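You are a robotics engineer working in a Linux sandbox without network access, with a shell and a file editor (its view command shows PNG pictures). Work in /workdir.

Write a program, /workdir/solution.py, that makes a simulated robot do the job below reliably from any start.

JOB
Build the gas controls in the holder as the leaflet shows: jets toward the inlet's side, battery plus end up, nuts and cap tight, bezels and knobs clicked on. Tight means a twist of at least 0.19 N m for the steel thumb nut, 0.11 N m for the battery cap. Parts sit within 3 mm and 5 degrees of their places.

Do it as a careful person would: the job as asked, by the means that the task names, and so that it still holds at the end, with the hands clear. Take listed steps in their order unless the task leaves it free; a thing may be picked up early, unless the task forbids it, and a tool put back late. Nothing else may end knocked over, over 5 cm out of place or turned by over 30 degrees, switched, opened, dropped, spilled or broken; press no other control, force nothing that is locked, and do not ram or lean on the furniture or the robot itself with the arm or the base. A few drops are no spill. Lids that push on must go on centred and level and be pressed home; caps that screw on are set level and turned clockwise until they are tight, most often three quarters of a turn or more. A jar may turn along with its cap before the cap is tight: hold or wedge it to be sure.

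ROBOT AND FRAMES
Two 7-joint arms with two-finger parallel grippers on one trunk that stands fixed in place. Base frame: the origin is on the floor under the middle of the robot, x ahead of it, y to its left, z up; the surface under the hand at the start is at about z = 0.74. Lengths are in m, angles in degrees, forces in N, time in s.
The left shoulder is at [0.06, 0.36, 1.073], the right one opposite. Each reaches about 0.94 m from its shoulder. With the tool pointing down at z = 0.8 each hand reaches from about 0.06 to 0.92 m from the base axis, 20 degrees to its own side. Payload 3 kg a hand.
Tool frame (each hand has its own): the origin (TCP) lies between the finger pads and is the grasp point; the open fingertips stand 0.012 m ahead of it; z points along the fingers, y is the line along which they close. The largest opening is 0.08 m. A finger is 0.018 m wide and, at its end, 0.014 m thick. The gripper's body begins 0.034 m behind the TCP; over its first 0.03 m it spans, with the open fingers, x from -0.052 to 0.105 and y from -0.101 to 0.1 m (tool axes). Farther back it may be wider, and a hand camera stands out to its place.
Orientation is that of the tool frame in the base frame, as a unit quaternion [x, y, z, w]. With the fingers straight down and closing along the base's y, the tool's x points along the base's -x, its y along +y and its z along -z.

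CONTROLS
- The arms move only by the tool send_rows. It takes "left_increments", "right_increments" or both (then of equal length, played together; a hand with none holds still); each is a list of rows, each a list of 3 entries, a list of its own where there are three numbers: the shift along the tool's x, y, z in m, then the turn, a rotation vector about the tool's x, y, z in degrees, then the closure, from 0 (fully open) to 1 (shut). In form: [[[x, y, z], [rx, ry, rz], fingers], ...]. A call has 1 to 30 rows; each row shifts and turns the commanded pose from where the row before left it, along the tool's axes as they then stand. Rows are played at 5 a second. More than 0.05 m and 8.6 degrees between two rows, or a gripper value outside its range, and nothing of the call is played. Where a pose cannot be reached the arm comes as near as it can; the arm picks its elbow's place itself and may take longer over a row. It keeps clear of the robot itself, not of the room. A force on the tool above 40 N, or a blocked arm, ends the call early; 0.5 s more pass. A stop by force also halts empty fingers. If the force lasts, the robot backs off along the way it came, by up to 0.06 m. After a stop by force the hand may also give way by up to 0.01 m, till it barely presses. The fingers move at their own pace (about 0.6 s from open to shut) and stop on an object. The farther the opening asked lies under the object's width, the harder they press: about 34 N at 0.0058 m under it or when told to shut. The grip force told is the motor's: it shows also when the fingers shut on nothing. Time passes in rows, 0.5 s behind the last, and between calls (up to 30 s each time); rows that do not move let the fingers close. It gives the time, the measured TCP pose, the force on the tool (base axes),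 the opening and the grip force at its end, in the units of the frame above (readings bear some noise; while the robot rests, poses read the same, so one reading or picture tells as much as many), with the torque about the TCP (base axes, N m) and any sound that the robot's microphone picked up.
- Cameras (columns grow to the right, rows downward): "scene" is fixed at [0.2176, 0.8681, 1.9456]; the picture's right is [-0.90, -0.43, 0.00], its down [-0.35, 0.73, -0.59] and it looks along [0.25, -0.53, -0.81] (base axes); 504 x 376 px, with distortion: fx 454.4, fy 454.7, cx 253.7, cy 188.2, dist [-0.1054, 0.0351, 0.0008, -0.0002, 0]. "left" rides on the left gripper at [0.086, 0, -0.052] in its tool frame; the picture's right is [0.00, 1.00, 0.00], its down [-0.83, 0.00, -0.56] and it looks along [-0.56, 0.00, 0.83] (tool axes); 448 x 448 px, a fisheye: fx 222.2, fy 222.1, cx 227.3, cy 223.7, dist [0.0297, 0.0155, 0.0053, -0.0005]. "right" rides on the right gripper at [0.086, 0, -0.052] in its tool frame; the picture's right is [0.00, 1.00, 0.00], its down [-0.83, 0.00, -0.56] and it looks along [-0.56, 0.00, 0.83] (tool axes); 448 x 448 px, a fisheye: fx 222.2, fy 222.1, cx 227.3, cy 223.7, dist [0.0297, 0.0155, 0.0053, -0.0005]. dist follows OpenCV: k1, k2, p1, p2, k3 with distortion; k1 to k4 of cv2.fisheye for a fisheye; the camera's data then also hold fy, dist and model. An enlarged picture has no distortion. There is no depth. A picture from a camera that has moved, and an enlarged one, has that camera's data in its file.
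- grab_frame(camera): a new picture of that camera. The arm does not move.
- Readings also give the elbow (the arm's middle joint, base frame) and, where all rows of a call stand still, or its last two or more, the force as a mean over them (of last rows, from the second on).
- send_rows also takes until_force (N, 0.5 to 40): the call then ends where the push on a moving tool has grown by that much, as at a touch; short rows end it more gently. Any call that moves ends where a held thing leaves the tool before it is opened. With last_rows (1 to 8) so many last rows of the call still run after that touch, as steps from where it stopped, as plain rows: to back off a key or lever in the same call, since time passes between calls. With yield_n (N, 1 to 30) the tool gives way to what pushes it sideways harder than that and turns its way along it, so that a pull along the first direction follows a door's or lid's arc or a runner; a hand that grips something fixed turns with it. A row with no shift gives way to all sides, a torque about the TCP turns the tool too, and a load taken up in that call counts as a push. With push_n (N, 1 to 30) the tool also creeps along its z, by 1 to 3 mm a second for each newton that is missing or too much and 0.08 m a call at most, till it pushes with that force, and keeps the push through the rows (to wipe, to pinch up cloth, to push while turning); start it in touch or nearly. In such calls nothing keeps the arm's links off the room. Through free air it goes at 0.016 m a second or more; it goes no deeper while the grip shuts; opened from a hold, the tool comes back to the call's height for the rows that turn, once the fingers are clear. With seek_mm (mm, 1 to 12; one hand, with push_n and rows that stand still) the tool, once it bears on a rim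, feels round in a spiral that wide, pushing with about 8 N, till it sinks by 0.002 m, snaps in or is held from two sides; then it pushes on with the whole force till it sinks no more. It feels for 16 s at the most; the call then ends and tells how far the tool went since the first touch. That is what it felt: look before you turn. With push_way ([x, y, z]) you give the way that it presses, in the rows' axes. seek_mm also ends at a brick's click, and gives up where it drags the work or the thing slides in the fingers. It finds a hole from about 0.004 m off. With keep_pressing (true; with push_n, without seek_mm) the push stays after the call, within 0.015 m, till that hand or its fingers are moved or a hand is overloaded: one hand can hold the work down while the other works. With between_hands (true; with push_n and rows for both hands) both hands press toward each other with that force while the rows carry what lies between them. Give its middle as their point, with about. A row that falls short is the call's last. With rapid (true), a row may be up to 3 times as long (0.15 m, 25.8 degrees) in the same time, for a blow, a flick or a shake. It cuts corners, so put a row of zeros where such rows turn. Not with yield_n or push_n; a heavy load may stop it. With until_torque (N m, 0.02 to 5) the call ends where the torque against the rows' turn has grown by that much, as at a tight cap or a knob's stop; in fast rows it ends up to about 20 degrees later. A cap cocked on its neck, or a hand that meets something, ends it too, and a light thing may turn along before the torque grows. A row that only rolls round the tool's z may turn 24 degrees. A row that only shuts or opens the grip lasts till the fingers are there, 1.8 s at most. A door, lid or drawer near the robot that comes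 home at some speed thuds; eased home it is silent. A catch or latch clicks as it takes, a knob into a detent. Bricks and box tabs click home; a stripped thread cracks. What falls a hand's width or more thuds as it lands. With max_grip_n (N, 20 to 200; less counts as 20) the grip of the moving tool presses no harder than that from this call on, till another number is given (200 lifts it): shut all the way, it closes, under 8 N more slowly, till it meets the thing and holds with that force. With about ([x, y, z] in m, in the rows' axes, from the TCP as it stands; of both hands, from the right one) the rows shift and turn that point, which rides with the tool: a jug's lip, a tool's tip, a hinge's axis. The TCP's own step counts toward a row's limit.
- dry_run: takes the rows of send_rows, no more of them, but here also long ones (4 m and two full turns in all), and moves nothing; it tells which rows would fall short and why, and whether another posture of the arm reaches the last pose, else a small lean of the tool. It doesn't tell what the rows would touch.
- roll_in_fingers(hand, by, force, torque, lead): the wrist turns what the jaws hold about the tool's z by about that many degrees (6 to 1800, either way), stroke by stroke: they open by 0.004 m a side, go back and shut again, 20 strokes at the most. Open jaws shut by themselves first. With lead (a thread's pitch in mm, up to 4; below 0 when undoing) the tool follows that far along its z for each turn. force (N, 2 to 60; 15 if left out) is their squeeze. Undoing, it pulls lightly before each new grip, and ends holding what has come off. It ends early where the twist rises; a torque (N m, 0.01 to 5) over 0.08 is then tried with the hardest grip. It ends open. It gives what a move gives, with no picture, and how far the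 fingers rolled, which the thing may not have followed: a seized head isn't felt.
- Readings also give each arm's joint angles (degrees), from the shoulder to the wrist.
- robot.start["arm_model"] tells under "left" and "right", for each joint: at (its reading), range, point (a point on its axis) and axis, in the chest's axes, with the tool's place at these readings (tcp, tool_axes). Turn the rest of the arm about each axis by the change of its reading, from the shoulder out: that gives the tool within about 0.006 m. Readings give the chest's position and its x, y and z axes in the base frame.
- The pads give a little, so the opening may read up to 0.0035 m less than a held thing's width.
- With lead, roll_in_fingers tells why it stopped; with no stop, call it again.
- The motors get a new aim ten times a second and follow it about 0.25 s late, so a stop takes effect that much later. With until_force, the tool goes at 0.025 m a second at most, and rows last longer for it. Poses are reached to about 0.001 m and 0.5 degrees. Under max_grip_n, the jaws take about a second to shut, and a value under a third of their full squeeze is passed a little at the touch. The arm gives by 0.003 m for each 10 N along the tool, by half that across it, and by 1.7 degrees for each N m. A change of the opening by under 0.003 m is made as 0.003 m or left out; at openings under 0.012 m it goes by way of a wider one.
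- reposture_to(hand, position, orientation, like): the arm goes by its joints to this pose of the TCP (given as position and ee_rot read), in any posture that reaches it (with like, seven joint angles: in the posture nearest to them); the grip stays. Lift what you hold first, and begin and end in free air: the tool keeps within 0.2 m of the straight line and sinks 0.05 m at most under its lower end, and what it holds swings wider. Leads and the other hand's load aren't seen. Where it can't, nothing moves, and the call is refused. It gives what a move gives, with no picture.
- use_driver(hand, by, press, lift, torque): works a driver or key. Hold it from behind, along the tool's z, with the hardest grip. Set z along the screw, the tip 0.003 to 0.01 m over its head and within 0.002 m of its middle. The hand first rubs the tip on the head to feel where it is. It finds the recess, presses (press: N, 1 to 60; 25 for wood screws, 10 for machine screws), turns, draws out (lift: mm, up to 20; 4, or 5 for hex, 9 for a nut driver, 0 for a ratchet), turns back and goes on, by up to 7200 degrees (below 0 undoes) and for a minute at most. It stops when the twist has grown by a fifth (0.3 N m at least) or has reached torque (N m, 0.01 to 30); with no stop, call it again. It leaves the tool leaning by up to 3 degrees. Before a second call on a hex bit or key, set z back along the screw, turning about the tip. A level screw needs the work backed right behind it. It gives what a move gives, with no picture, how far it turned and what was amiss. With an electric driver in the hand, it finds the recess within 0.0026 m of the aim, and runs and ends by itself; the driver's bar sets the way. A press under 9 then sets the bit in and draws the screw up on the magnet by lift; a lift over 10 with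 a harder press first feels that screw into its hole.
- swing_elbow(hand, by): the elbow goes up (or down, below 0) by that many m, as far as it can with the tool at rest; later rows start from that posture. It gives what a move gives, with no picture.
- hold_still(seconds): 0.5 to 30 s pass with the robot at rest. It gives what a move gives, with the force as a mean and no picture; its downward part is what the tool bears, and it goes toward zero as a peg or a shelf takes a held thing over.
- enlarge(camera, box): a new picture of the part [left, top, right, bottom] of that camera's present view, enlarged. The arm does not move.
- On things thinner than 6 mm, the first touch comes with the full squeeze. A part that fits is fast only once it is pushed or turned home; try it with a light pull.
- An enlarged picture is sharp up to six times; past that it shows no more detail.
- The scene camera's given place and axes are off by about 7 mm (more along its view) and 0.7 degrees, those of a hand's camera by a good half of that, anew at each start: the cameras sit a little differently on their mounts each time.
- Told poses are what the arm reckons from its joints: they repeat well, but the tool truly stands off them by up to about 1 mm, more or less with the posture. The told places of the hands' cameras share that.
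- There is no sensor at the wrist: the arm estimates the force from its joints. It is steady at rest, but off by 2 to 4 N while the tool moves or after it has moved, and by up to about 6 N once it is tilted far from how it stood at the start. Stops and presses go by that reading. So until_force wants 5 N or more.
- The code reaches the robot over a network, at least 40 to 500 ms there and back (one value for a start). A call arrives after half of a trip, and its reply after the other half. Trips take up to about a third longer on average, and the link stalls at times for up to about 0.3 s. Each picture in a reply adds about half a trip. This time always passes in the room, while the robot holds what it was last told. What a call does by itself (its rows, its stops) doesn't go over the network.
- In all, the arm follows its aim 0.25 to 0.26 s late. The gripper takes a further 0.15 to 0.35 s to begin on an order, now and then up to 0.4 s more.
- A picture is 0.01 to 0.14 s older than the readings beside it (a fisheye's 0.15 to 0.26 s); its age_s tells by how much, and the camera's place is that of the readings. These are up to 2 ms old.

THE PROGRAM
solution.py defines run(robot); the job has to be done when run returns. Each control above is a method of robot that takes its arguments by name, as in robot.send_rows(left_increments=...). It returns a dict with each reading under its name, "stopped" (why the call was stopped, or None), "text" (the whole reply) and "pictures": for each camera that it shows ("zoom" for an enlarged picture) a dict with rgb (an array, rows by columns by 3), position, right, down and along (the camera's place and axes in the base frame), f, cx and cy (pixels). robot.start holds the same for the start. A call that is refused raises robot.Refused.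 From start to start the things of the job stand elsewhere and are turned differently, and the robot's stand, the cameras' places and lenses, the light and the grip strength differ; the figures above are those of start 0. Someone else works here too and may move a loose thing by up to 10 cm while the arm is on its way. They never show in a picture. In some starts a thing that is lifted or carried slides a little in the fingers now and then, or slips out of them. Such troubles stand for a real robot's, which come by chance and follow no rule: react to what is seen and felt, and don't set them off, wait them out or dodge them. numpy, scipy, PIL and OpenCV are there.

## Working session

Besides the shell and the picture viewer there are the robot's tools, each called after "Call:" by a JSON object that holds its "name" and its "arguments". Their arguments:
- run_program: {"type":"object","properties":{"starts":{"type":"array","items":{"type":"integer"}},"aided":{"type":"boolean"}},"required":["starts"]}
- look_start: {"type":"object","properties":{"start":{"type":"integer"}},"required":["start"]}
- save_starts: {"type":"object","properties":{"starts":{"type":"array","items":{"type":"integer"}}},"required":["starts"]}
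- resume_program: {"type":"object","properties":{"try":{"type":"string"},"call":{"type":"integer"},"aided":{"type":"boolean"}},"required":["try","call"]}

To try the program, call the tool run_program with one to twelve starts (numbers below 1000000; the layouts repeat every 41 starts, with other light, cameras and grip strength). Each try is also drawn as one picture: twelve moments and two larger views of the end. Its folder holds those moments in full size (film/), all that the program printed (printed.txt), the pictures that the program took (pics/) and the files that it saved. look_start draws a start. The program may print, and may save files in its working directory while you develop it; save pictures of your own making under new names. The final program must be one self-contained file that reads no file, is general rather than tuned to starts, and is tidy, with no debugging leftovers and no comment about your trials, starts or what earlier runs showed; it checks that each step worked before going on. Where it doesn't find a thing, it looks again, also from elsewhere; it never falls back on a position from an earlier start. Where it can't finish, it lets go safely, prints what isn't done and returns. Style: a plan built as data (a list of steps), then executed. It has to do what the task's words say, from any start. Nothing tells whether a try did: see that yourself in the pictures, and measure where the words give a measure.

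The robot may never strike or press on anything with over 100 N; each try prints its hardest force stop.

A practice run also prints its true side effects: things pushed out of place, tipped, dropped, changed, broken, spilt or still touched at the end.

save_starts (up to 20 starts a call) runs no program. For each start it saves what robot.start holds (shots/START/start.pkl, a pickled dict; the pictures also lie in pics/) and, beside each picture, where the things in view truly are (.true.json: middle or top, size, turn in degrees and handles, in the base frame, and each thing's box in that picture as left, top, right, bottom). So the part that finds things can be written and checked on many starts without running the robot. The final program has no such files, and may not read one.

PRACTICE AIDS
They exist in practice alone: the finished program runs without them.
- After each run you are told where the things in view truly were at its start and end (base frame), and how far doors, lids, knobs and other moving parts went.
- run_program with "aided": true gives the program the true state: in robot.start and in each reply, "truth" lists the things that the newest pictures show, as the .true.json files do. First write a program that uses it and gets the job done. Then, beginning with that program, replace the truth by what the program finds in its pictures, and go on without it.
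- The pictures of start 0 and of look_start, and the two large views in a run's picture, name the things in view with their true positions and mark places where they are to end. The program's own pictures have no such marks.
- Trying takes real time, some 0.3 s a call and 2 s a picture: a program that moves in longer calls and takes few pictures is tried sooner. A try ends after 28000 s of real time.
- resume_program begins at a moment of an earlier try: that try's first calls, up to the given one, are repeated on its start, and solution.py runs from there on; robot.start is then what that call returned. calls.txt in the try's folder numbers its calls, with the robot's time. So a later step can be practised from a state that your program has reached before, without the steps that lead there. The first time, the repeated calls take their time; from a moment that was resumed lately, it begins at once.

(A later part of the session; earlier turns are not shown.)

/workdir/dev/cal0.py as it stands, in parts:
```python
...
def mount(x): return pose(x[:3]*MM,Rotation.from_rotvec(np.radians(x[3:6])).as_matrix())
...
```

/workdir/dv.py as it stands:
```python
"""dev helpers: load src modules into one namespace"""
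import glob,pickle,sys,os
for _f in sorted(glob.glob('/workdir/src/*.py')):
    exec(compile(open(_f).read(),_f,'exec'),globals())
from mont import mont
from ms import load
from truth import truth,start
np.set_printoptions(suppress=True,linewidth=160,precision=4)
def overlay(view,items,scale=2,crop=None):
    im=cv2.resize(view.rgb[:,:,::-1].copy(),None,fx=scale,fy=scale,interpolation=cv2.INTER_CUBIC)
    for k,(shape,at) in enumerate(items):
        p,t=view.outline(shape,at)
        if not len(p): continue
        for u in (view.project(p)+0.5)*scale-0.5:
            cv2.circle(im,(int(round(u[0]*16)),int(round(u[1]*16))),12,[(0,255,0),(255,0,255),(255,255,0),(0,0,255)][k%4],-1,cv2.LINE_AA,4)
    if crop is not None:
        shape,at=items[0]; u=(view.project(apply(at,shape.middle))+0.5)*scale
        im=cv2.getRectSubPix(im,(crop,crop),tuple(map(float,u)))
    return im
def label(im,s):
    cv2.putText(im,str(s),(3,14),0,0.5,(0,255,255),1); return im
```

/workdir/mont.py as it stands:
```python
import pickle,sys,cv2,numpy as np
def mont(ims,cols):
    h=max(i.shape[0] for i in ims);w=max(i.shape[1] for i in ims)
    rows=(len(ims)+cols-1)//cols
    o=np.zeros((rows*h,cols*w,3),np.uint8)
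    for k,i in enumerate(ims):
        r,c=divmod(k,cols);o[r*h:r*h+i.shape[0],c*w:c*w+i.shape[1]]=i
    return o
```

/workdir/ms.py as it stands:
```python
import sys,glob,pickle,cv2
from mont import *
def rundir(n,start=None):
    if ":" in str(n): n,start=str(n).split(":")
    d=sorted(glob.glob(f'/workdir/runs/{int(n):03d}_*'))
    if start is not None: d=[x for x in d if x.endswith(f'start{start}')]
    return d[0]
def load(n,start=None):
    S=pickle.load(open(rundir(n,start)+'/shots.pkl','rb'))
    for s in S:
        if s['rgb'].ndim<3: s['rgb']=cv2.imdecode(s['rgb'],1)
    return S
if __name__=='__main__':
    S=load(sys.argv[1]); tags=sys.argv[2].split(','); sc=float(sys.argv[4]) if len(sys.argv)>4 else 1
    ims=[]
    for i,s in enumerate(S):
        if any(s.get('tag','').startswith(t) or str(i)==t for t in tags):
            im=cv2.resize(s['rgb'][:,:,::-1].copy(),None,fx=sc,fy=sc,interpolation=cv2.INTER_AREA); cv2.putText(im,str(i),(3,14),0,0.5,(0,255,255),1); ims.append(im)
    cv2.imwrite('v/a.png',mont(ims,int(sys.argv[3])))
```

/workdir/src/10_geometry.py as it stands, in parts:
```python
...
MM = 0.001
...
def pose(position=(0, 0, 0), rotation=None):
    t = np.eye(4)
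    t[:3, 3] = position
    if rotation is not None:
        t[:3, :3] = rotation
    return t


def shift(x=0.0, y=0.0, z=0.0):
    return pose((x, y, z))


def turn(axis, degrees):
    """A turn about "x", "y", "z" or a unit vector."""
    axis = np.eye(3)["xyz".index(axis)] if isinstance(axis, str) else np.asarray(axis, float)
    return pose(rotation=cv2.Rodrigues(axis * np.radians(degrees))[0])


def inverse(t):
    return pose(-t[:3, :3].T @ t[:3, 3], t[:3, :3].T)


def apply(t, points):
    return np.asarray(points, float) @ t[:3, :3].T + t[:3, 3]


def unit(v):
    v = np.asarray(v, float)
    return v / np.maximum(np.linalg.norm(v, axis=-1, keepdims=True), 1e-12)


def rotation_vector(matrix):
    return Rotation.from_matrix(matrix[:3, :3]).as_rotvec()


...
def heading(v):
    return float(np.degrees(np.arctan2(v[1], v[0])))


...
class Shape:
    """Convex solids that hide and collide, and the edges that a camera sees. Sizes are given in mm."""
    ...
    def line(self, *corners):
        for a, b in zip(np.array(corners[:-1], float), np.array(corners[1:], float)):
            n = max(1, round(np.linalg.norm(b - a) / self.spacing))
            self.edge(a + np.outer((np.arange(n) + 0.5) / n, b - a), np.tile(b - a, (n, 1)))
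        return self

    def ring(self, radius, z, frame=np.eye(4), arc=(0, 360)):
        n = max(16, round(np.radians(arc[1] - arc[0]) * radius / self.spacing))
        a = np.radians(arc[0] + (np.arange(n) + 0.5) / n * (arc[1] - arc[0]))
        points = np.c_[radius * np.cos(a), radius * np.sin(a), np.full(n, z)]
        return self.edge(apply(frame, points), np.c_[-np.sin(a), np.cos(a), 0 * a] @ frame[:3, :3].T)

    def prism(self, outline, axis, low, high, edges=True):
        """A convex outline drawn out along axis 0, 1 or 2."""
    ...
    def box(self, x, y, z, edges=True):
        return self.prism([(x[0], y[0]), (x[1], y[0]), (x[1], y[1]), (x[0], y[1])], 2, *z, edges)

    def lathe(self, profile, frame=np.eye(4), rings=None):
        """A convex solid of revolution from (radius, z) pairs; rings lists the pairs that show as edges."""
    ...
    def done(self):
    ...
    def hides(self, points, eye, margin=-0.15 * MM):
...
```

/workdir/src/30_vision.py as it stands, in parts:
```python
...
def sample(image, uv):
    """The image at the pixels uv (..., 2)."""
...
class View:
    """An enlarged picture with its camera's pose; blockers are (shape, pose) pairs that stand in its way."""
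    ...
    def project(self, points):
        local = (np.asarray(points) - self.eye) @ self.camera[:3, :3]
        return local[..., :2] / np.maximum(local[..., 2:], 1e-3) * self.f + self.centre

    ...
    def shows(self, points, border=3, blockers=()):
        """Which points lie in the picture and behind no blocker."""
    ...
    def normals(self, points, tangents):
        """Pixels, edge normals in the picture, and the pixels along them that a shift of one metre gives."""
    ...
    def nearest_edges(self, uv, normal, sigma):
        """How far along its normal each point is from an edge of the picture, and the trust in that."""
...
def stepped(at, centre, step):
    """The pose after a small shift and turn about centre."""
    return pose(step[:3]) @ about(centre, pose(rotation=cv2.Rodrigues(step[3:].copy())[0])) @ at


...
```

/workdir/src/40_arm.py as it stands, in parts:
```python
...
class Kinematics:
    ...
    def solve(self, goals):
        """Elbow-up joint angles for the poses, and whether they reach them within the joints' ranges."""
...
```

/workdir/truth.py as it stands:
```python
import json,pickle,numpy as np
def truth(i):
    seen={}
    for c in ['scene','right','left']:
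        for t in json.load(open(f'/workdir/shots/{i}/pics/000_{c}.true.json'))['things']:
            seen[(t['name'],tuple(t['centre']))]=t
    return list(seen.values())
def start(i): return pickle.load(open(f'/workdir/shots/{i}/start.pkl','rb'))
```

View /workdir/v/a.png

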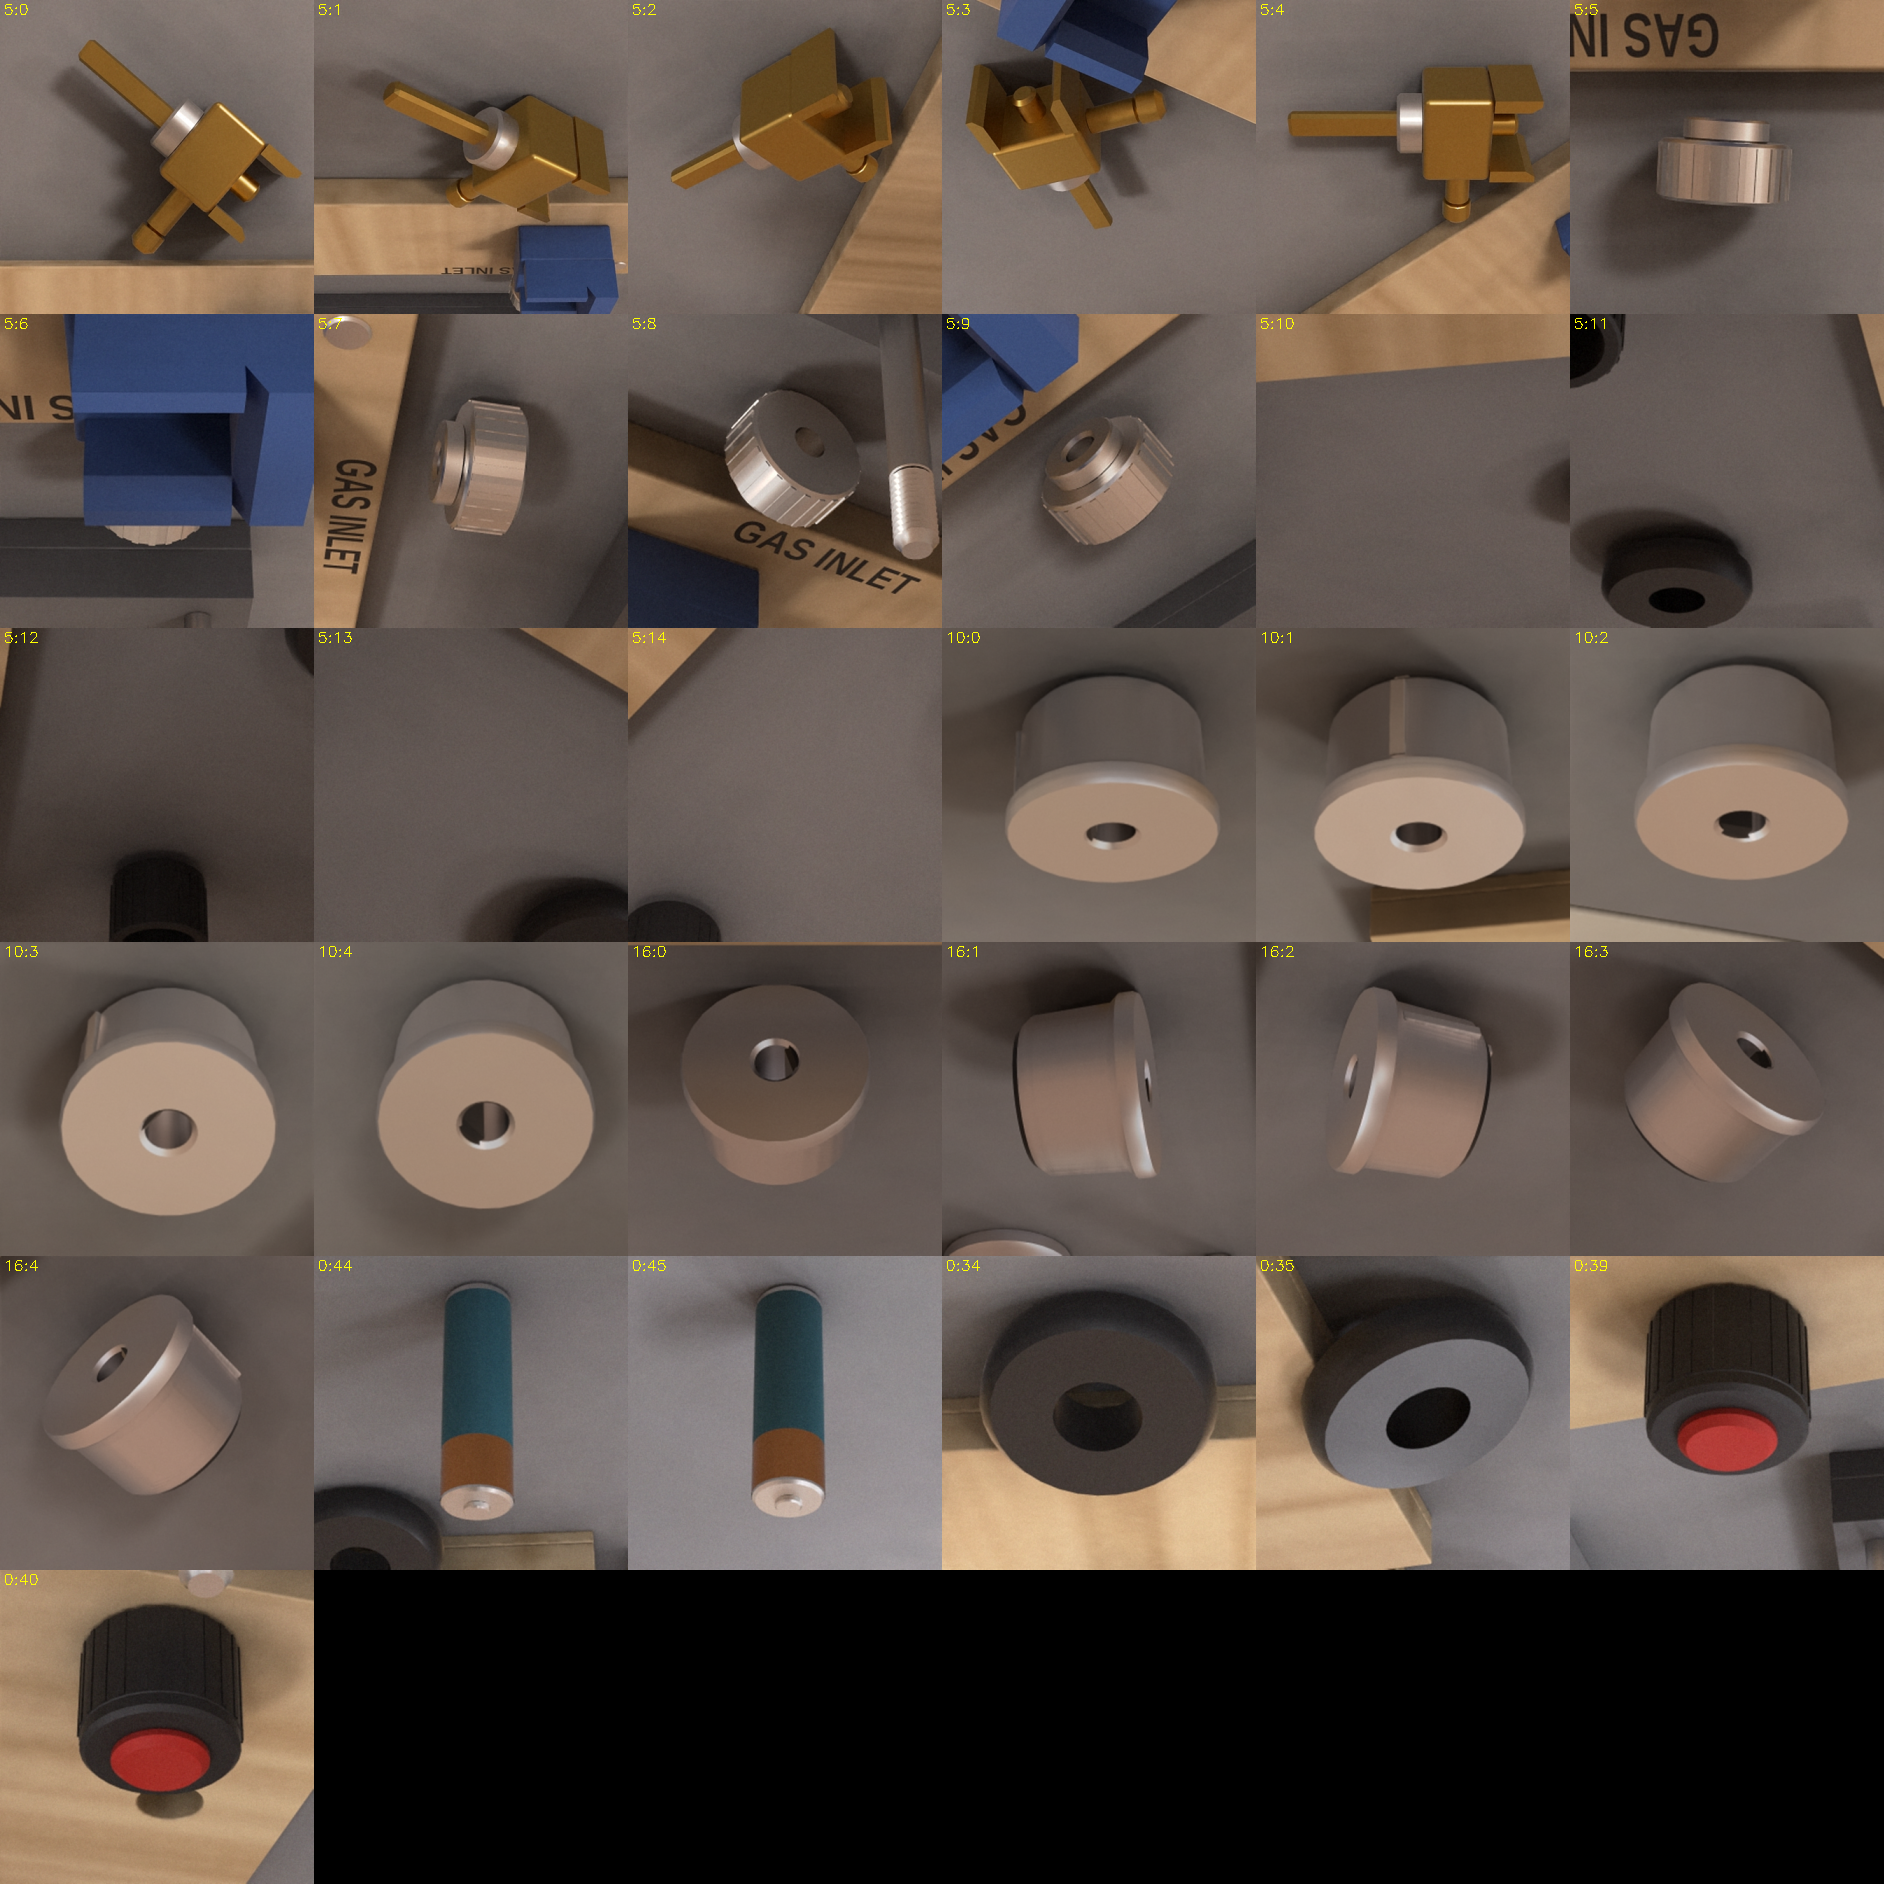

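```bash
cd /workdir; cat > dev/cad.py <<'E'
from dv import *
def all_edges(sh,eye):
    P,T,ok=[sh.points],[sh.tangents],[np.ones(len(sh.points),bool)]
    if len(sh.cones):
        c=sh.cones; centre,axis,radius,slope=c[:,:3],c[:,3:6],c[:,6:7],c[:,7:8]
        h=((eye-centre)*axis).sum(1,keepdims=True); out=eye-centre-h*axis
        cos=(radius+slope*h)/np.linalg.norm(out,axis=1,keepdims=True); sin=np.sqrt(1-np.clip(cos,-1,1)**2)
        for s in(-1,1):
            sp=cos*unit(out)+s*sin*np.cross(axis,unit(out)); P.append(centre+radius*sp);T.append(unit(axis+slope*sp));ok.append(abs(cos[:,0])<0.98)
    return np.vstack(P),np.vstack(T),np.concatenate(ok)
def joint(build,par,freep,groups,mounts,freem=(),widths=(1.5,1.0,0.7,0.5,0.35,0.25,0.2),verbose=True):
    """groups: list of dict(at,views,mount(key),free)"""
    par=dict(par)
    for w in widths:
      for rep in range(3):
        sh=build(**par); D=[]
        for k in freep:
            for e in (1e-3,-1e-3):
                s2=build(**{**par,k:par[k]+e})
                if len(s2.points)==len(sh.points) and len(s2.cones)==len(sh.cones): break
            D.append((s2,e))
        n=len(freep)+6*len(groups)+6*len(freem); H=np.zeros((n,n)); g=np.zeros(n); sup=[];rs=[]
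        for gi,G in enumerate(groups):
            at=G['at']; c=apply(at,sh.middle)
            for v in G['views']:
                v.camera=v.told@mounts[G['mount']]
                eye=apply(inverse(at),v.eye); P,T,ok=all_edges(sh,eye)
                ok&=~sh.hides(P,eye)&(np.abs((T*unit(eye-P)).sum(1))<0.97); W=apply(at,P); ok&=v.shows(W)
                if ok.sum()<3: continue
                W=W[ok]; uv,nn,sl=v.normals(W,T[ok]@at[:3,:3].T); sc=np.median(np.linalg.norm(sl,axis=1))
                off,wt=v.nearest_edges(uv,nn,max(w*MM*sc,1.0)); sl=sl/sc; off=off/sc*1000
                J=np.zeros((len(W),n))
                for j,(s2,e) in enumerate(D):
                    P2=all_edges(s2,eye)[0]
                    if len(P2)==len(P): J[:,j]=((((P2-P)[ok]/e*1000)@at[:3,:3].T)*sl).sum(1)
                o=len(freep)+6*gi; J[:,o:o+6]=np.c_[sl,np.cross(W-c,sl)*1000/20]*np.isin(range(6),G.get('free',range(6)))
                if G['mount'] in freem:
                    o=len(freep)+6*len(groups)+6*freem.index(G['mount']); C=v.camera[:3,:3]
                    J[:,o:o+6]=-np.c_[sl@C,np.cross(W-v.eye,sl)@C*1000/200]
                H+=J.T*wt@J; g+=J.T@(wt*off); sup.append(wt); rs.append(off)
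        x=np.linalg.solve(H+np.eye(n)*1.0,g)
        for j,k in enumerate(freep): par[k]+=x[j]
        for gi,G in enumerate(groups):
            d=x[len(freep)+6*gi:][:6]; G['at']=stepped(G['at'],apply(G['at'],sh.middle),np.r_[d[:3]*MM,d[3:]/20])
        for mi,m in enumerate(freem):
            d=x[len(freep)+6*len(groups)+6*mi:][:6]; mounts[m]=mounts[m]@pose(d[:3]*MM,cv2.Rodrigues(d[3:]/200)[0])
    for G in groups:
        for v in G['views']: v.camera=v.told@mounts[G['mount']]
    if verbose:
        sup=np.concatenate(sup);rs=np.concatenate(rs)
        print({k:round(float(v),2) for k,v in par.items()},'support %.2f rms %.3f'%(sup.mean(),np.sqrt((sup*rs**2).sum()/sup.sum())))
        for G in groups: print('  at',G['at'][:3,3],'z',G['at'][:3,2],'head %.2f'%heading(G['at'][:3,0]))
        for m in freem: print('  mount',m,mounts[m][:3,3]*1000,np.degrees(rotation_vector(mounts[m])))
    return par
def rect(view,frame,u,v,px=10):
    """picture of the plane z=0 of frame (mm ranges), with a 5 mm grid"""
    U,V=np.meshgrid(np.arange(u[0],u[1],1/px),np.arange(v[1],v[0],-1/px))
    im=sample(view.rgb,view.project(apply(frame,np.stack([U,V,0*U],-1)*MM)))[:,:,::-1].astype(np.float32)
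    im=(255*(im/255)**0.7).astype(np.uint8).copy()
    for a in range(int(np.ceil(u[0]/5))*5,u[1],5):
        for b in range(int(np.ceil(v[0]/5))*5,v[1],5): cv2.circle(im,(int((a-u[0])*px),int((v[1]-b)*px)),1,(0,255,0),-1)
        cv2.putText(im,str(a),(int((a-u[0])*px)-8,im.shape[0]-4),0,0.35,(0,255,255),1)
    for b in range(int(np.ceil(v[0]/5))*5,v[1],5): cv2.putText(im,str(b),(0,int((v[1]-b)*px)+4),0,0.35,(0,255,255),1)
    return im
E
cat > dev/c1.py <<'E'
from dev.cad import *
M=np.load('dev/mount0_left.npy'); S=load(5); S8=load('8:0')
H=pose((0.6391,0.0999,0.74))@turn('z',-90)   # holder frame guess
V={i:View(S[i],M) for i in (11,8,26,0,15)}
ims=[rect(V[11],H@shift(z=0.052),(-190,-140),(-25,25)),rect(V[8],H@shift(y=-0.016)@turn('x',90),(-190,-140),(5,60)),rect(V[26],H@shift(x=-0.152)@turn('z',90)@turn('x',90),(-25,25),(5,60)),
 rect(V[11],H@shift(z=0.012),(-205,-155),(-40,40),7)]
St=pose((0.85,0.124,0.74))@turn('z',-91)
ims+=[rect(View(S8[10],M),St@shift(z=0.019),(-185,-85),(-35,35),5),rect(View(S8[11],M),St@shift(y=-0.029)@turn('x',90),(-185,-135),(-5,35))]
Ma=pose((0.738,0.1,0.74))@turn('z',-91)
ims+=[rect(View(S[9],M),Ma@turn('x',90),(-185,-135),(10,75),8),rect(View(S[23],M),Ma@shift(z=0.01),(-175,-115),(-15,40),8)]
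cv2.imwrite('v/a.png',mont(ims,4))
E
./py dev/c1.py
```

```text
(no output)
```

View /workdir/v/a.png

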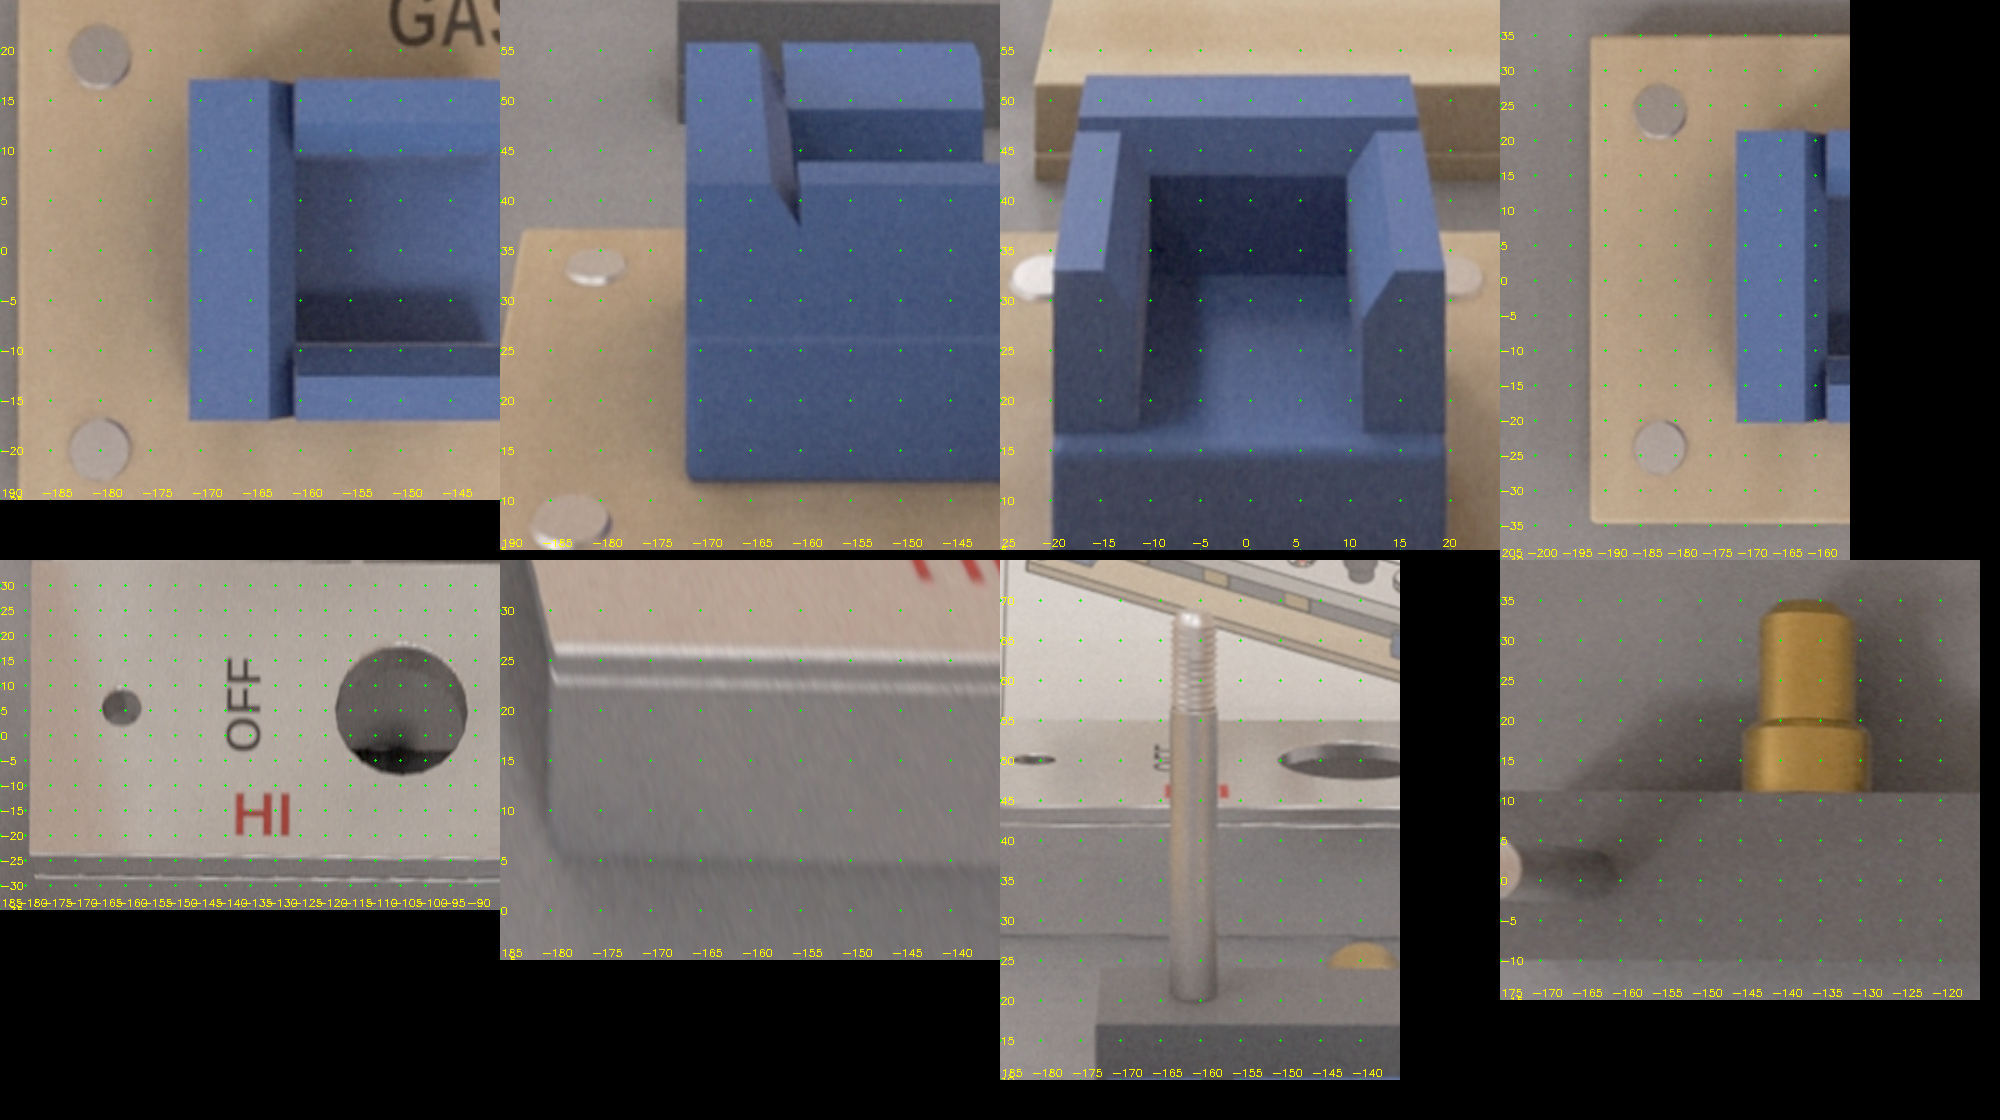

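```bash
cd /workdir; cat > dev/par.py <<'E'
from dev.cad import *
def holder(e=172.6,ln=24,wall=11,wo=18.5,wi=10.6,zb=12,zf=26,zt=41,zc=36,ch=3.5,bw=35,bl=205,sx=194,sy=24,sr=3.6,sz=13):
    s=Shape(1.5)
    s.box((-bl,bl),(-bw,bw),(0,zb),False).line((bl,bw,zb),(bl,-bw,zb),(-bl,-bw,zb),(-bl,bw,zb),(bl,bw,zb))
    for k in(-1,1):
        s.box((k*(e-ln),k*(e+wall)),(-wo,wo),(zb,zf))
        s.prism([(k*e,zf),(k*(e+wall),zf),(k*(e+wall),zt),(k*(e+ch),zt),(k*e,zc)],1,-wo,wo)
        for j in(-1,1):
            s.prism([(j*wi,zf),(j*wo,zf),(j*wo,zt),(j*(wi+ch),zt),(j*wi,zc)],0,k*(e-ln),k*e)
            s.ring(sr,sz,shift(k*sx,j*sy))
    return s.done()
def manifold(l=172,w=10,h=20,sx=160,sr=3,sh=68,hr=4.4,p=70,ix=-138,r1=8,y1=18,r2=6,y2=34,zt=56):
    s=Shape(1.5).box((-l,l),(-w,w),(0,h))
    for k in(-1,1): s.lathe([(sr,h),(sr,zt),(sr-.1,sh-1),(sr-1,sh)],shift(k*sx),rings=(0,1,3))
    for k in(-1.5,-.5,.5): s.ring(hr,h,shift(k*p))
    F=shift(ix,0,h/2)@turn('x',-90)
    s.lathe([(r1,w),(r1,y1)],F).lathe([(r2,y1),(r2,y2-1.5),(r2-1.5,y2)],F,rings=(0,2))
    return s.done()
def strip(l=178,w=29,h=21,t=2,hr=13,sr=3.7,sx=160,p=70,tr=11,th=45,ti=7.6,tx=105):
    s=Shape(1.5).box((-l,l),(-w,w),(h-t,h),False).line((l,w,h),(l,-w,h),(-l,-w,h),(-l,w,h),(l,w,h))
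    for k in(-1,1):
        s.box((-l,l),(k*w,k*(w-t)),(0,h-t),False).line((l,k*w,h),(l,k*w,0),(-l,k*w,0),(-l,k*w,h)).ring(sr,h,shift(k*sx))
    for k in(-1.5,-.5,.5): s.ring(hr,h,shift(k*p))
    s.lathe([(tr,h),(tr,th)],shift(tx)).ring(ti,th,shift(tx))
    return s.done()
def valve(wx=12,wy=15,hb=21,cx=12,ci=10.5,co=15,cd=14,cc=3,cz=4,rc=9,hc=29,rs=4,fl=2.6,hs=63,jz=10,jr=3.6,jR=4.2,j1=30,j2=38,nr=3.8,nd=10,rd=0.4):
    s=Shape(1.5).box((-wx+rd,wx-rd),(-wy+rd,wy-rd),(rd,hb-rd))
    for k in(-1,1): s.prism([(k*ci,0),(k*co,0),(k*co,-cd),(k*(ci+cc),-cd),(k*ci,-cd+cz)],0,-cx,cx)
    s.lathe([(rc,hb),(rc,hc)]).lathe([(rs,hc),(rs,hs-1),(rs-1,hs)],rings=(2,))
    for k in (-1,1): s.line((fl,k*np.sqrt(rs*rs-fl*fl),hc),(fl,k*np.sqrt(rs*rs-fl*fl),hs-1))
    F=shift(0,0,jz)@turn('x',-90)
    s.lathe([(jr,wy),(jr,j1)],F).lathe([(jR,j1),(jR,j2-2),(jR-1.7,j2)],F,rings=(0,2)).lathe([(nr-1,-nd),(nr,-nd+1),(nr,0)],rings=(0,2))
    return s.done()
def spacer(r=7.2,h=36,ri=4.4,rb=3.4,c=1.2): return Shape(1).lathe([(r,0),(r,h)]).ring(ri,h).ring(ri,0).done()
def nut(r=12.4,z0=4.5,h=15,rb=8,ri=3.1,rj=3.8,rt=12): return Shape(1).lathe([(rt,z0),(r,z0+.6),(r,h-.6),(rt,h)],rings=(0,3)).lathe([(rb,0),(rb,z0)]).ring(ri,h).ring(rj,0).done()
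def battery(r=7,h=48.5,zc=36,rn=2.6,hn=50,rt=6.5): return Shape(1).lathe([(r,0),(r,zc),(r,h-.5),(rt,h)],rings=(0,1,3)).lathe([(rn,h),(rn,hn)],rings=(1,)).done()
def cap(r=15,h=22,rt=13.5,ht=24,rr=9,hr=26,ri=11): return Shape(1).lathe([(r,0),(r,h),(rt,ht)]).lathe([(rr,ht),(rr,hr)]).ring(ri,0).done()
def bezel(r=24,z0=6,z1=10,rt=21,h=14,ri=9,rs=12.7,rj=9): return Shape(1).lathe([(r,z0),(r,z1),(rt,h)],rings=(0,2)).lathe([(rs,0),(rs,z0)],rings=(0,)).ring(ri,h).ring(rj,0).done()
def knob(r=19,z1=3,r2=17,z2=5,r3=16,z3=24.5,rt=14.2,h=26.5,ri=5.2,p0=3,p1=14.5,pw=1,pz=27):
    s=Shape(1).lathe([(r,0),(r,z1),(r2,z2)],rings=(0,)).lathe([(r2,z2),(r3,z3),(rt,h)],rings=(2,)).ring(ri,0)
    return s.line((-p1,pw,pz),(-p0,pw,pz),(-p0,-pw,pz),(-p1,-pw,pz)).done()
import inspect
def defaults(f): return {k:float(p.default) for k,p in inspect.signature(f).parameters.items()}
E
cat > dev/c2.py <<'E'
from dev.par import *
S=load(5); S8=load('8:0')
mounts={'L':np.load('dev/mount0_left.npy'),'R':np.eye(4)}
VL=[View(s) for s in S if s.get('tag')=='seat']+[View(s) for s in S8[13:18]]
VR=[View(s) for s in S8[49:54]]
H=pose((0.6391,0.088,0.74))@turn('z',-90)
G=[dict(at=H,views=VL,mount='L',free=(0,1,2,5))]
p=defaults(holder)
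p=joint(holder,p,[k for k in p if k not in('e','zb')],G,mounts,('L',))
G.append(dict(at=G[0]['at'],views=VR,mount='R',free=(0,1,2)))
joint(holder,p,[],G[1:],mounts,('R',),widths=(4,3,2,1.5,1,.7,.5,.3,.2))
ims=[overlay(v,[(holder(**p),G[0]['at'])],1) for v in (VL[1],VL[9])]+[overlay(VR[2],[(holder(**p),G[1]['at'])],1)]
pickle.dump(mounts,open('dev/mounts0.pkl','wb'))
G=[dict(at=pose((0.738,0.1,0.74))@turn('z',-91),views=[View(s) for s in S if s.get('tag')=='manifold']+[View(s) for s in S8[18:23]],mount='L',free=(0,1,2,5))]
p=defaults(manifold); p=joint(manifold,p,[k for k in p if k not in('sx',)],G,mounts)
ims.append(overlay(G[0]['views'][3],[(manifold(**p),G[0]['at'])],1))
G=[dict(at=G[0]['at'],views=[View(s) for s in S8[54:59]],mount='R',free=(0,1,2))]; joint(manifold,p,[],G,mounts)
G=[dict(at=pose((0.85,0.124,0.74))@turn('z',-91),views=[View(s) for s in S8[10:13]],mount='L',free=(0,1,5))]
p=defaults(strip); p=joint(strip,p,['l','w','h','hr','sr','p'],G,mounts,widths=(3,2,1.5,1,.7,.5,.3,.2))
ims.append(overlay(G[0]['views'][1],[(strip(**p),G[0]['at'])],1))
G=[dict(at=G[0]['at'],views=[View(S8[48])],mount='R',free=(0,1))]; p=joint(strip,p,['tr','th','ti','tx'],G,mounts)
ims.append(overlay(G[0]['views'][0],[(strip(**p),G[0]['at'])],1))
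for f,idx,m,at,fix in ((nut,range(0,5),'L',pose((0.673,0.557,0.74)),('rj','h')),(spacer,range(5,10),'L',pose((0.748,0.559,0.74)),('rb','c')),(knob,range(23,28),'R',pose((0.695,-0.196,0.754))@turn('z',-172),('ri',)),
   (bezel,range(28,33),'R',pose((0.626,-0.277,0.754)),('rj','h','rs')),(cap,range(38,43),'R',pose((0.757,-0.137,0.754)),('ri',)),(battery,range(43,48),'R',pose((0.474,-0.168,0.74)),())):
    G=[dict(at=at,views=[View(S8[i]) for i in idx],mount=m,free=(0,1,2,5) if f is knob else (0,1,2))]; p=defaults(f); print(f.__name__)
    joint(f,p,[],G,mounts,verbose=False); p=joint(f,p,[k for k in p if k not in fix],G,mounts,widths=(1,.7,.5,.35,.25,.2))
    ims.append(overlay(G[0]['views'][1],[(f(**p),G[0]['at'])],1))
cv2.imwrite('v/a.png',mont(ims,4))
E
time ./py dev/c2.py
```

```text
{'e': 172.6, 'ln': 24.37, 'wall': 11.4, 'wo': 17.94, 'wi': 10.36, 'zb': 12.0, 'zf': 27.42, 'zt': 42.53, 'zc': 38.04, 'ch': 2.94, 'bw': 34.85, 'bl': 204.94, 'sx': 194.99, 'sy': 24.02, 'sr': 3.48, 'sz': 13.39} support 0.56 rms 0.130
  at [0.6388 0.0872 0.7396] z [0. 0. 1.] head -90.08
  mount L [ 2.0831 -1.4966 -1.5171] [ 0.1682  0.004  -0.1051]
{'e': 172.6, 'ln': 24.37, 'wall': 11.4, 'wo': 17.94, 'wi': 10.36, 'zb': 12.0, 'zf': 27.42, 'zt': 42.53, 'zc': 38.04, 'ch': 2.94, 'bw': 34.85, 'bl': 204.94, 'sx': 194.99, 'sy': 24.02, 'sr': 3.48, 'sz': 13.39} support 0.50 rms 0.123
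  at [0.6397 0.0866 0.7395] z [0. 0. 1.] head -90.08
  mount R [-0.0414  3.153   0.887 ] [-0.1714 -0.1872  0.1007]
{'l': 171.94, 'w': 9.95, 'h': 19.8, 'sx': 160.0, 'sr': 3.0, 'sh': 67.81, 'hr': 4.38, 'p': 70.05, 'ix': -136.0, 'r1': 7.64, 'y1': 18.03, 'r2': 5.72, 'y2': 33.68, 'zt': 55.45} support 0.50 rms 0.152
  at [0.7373 0.1005 0.7406] z [0. 0. 1.] head -91.41
{'l': 171.94, 'w': 9.95, 'h': 19.8, 'sx': 160.0, 'sr': 3.0, 'sh': 67.81, 'hr': 4.38, 'p': 70.05, 'ix': -136.0, 'r1': 7.64, 'y1': 18.03, 'r2': 5.72, 'y2': 33.68, 'zt': 55.45} support 0.34 rms 0.202
  at [0.7383 0.0998 0.7401] z [0. 0. 1.] head -91.41
{'l': 177.97, 'w': 28.99, 'h': 20.59, 't': 2.0, 'hr': 12.94, 'sr': 3.82, 'sx': 160.0, 'p': 69.93, 'tr': 11.0, 'th': 45.0, 'ti': 7.6, 'tx': 105.0} support 0.72 rms 0.110
  at [0.8504 0.1242 0.74  ] z [0. 0. 1.] head -91.53
{'l': 177.97, 'w': 28.99, 'h': 20.59, 't': 2.0, 'hr': 12.94, 'sr': 3.82, 'sx': 160.0, 'p': 69.93, 'tr': 10.22, 'th': 42.98, 'ti': 8.31, 'tx': 106.6} support 0.52 rms 0.123
  at [0.8514 0.1235 0.74  ] z [0. 0. 1.] head -91.53
nut
{'r': 11.85, 'z0': 3.82, 'h': 15.0, 'rb': 7.64, 'ri': 3.3, 'rj': 3.8, 'rt': 11.61} support 0.62 rms 0.094
  at [0.6733 0.5574 0.7399] z [0. 0. 1.] head 0.00
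spacer
{'r': 7.5, 'h': 35.48, 'ri': 4.28, 'rb': 3.4, 'c': 1.2} support 0.61 rms 0.114
  at [0.7482 0.5594 0.7403] z [0. 0. 1.] head 0.00
knob
{'r': 20.19, 'z1': 3.0, 'r2': 18.3, 'z2': 5.08, 'r3': 17.43, 'z3': 21.52, 'rt': 15.95, 'h': 24.37, 'ri': 5.2, 'p0': 2.91, 'p1': 14.5, 'pw': 1.42, 'pz': 26.02} support 0.73 rms 0.086
  at [ 0.6949 -0.1967  0.7548] z [0. 0. 1.] head -171.55
bezel
{'r': 24.29, 'z0': 6.0, 'z1': 10.0, 'rt': 21.44, 'h': 14.0, 'ri': 8.91, 'rs': 12.7, 'rj': 9.0} support 0.55 rms 0.118
  at [ 0.6266 -0.2777  0.7538] z [0. 0. 1.] head 0.00
cap
{'r': 14.76, 'h': 22.12, 'rt': 13.8, 'ht': 23.27, 'rr': 8.99, 'hr': 24.68, 'ri': 11.0} support 0.63 rms 0.103
  at [ 0.7574 -0.1381  0.7538] z [0. 0. 1.] head 0.00
battery
{'r': 7.1, 'h': 47.38, 'zc': 36.03, 'rn': 2.6, 'hn': 49.59, 'rt': 6.98} support 0.70 rms 0.090
  at [ 0.4744 -0.1684  0.741 ] z [0. 0. 1.] head 0.00
real	0m34.499s
user	0m31.773s
sys	0m2.330s
```

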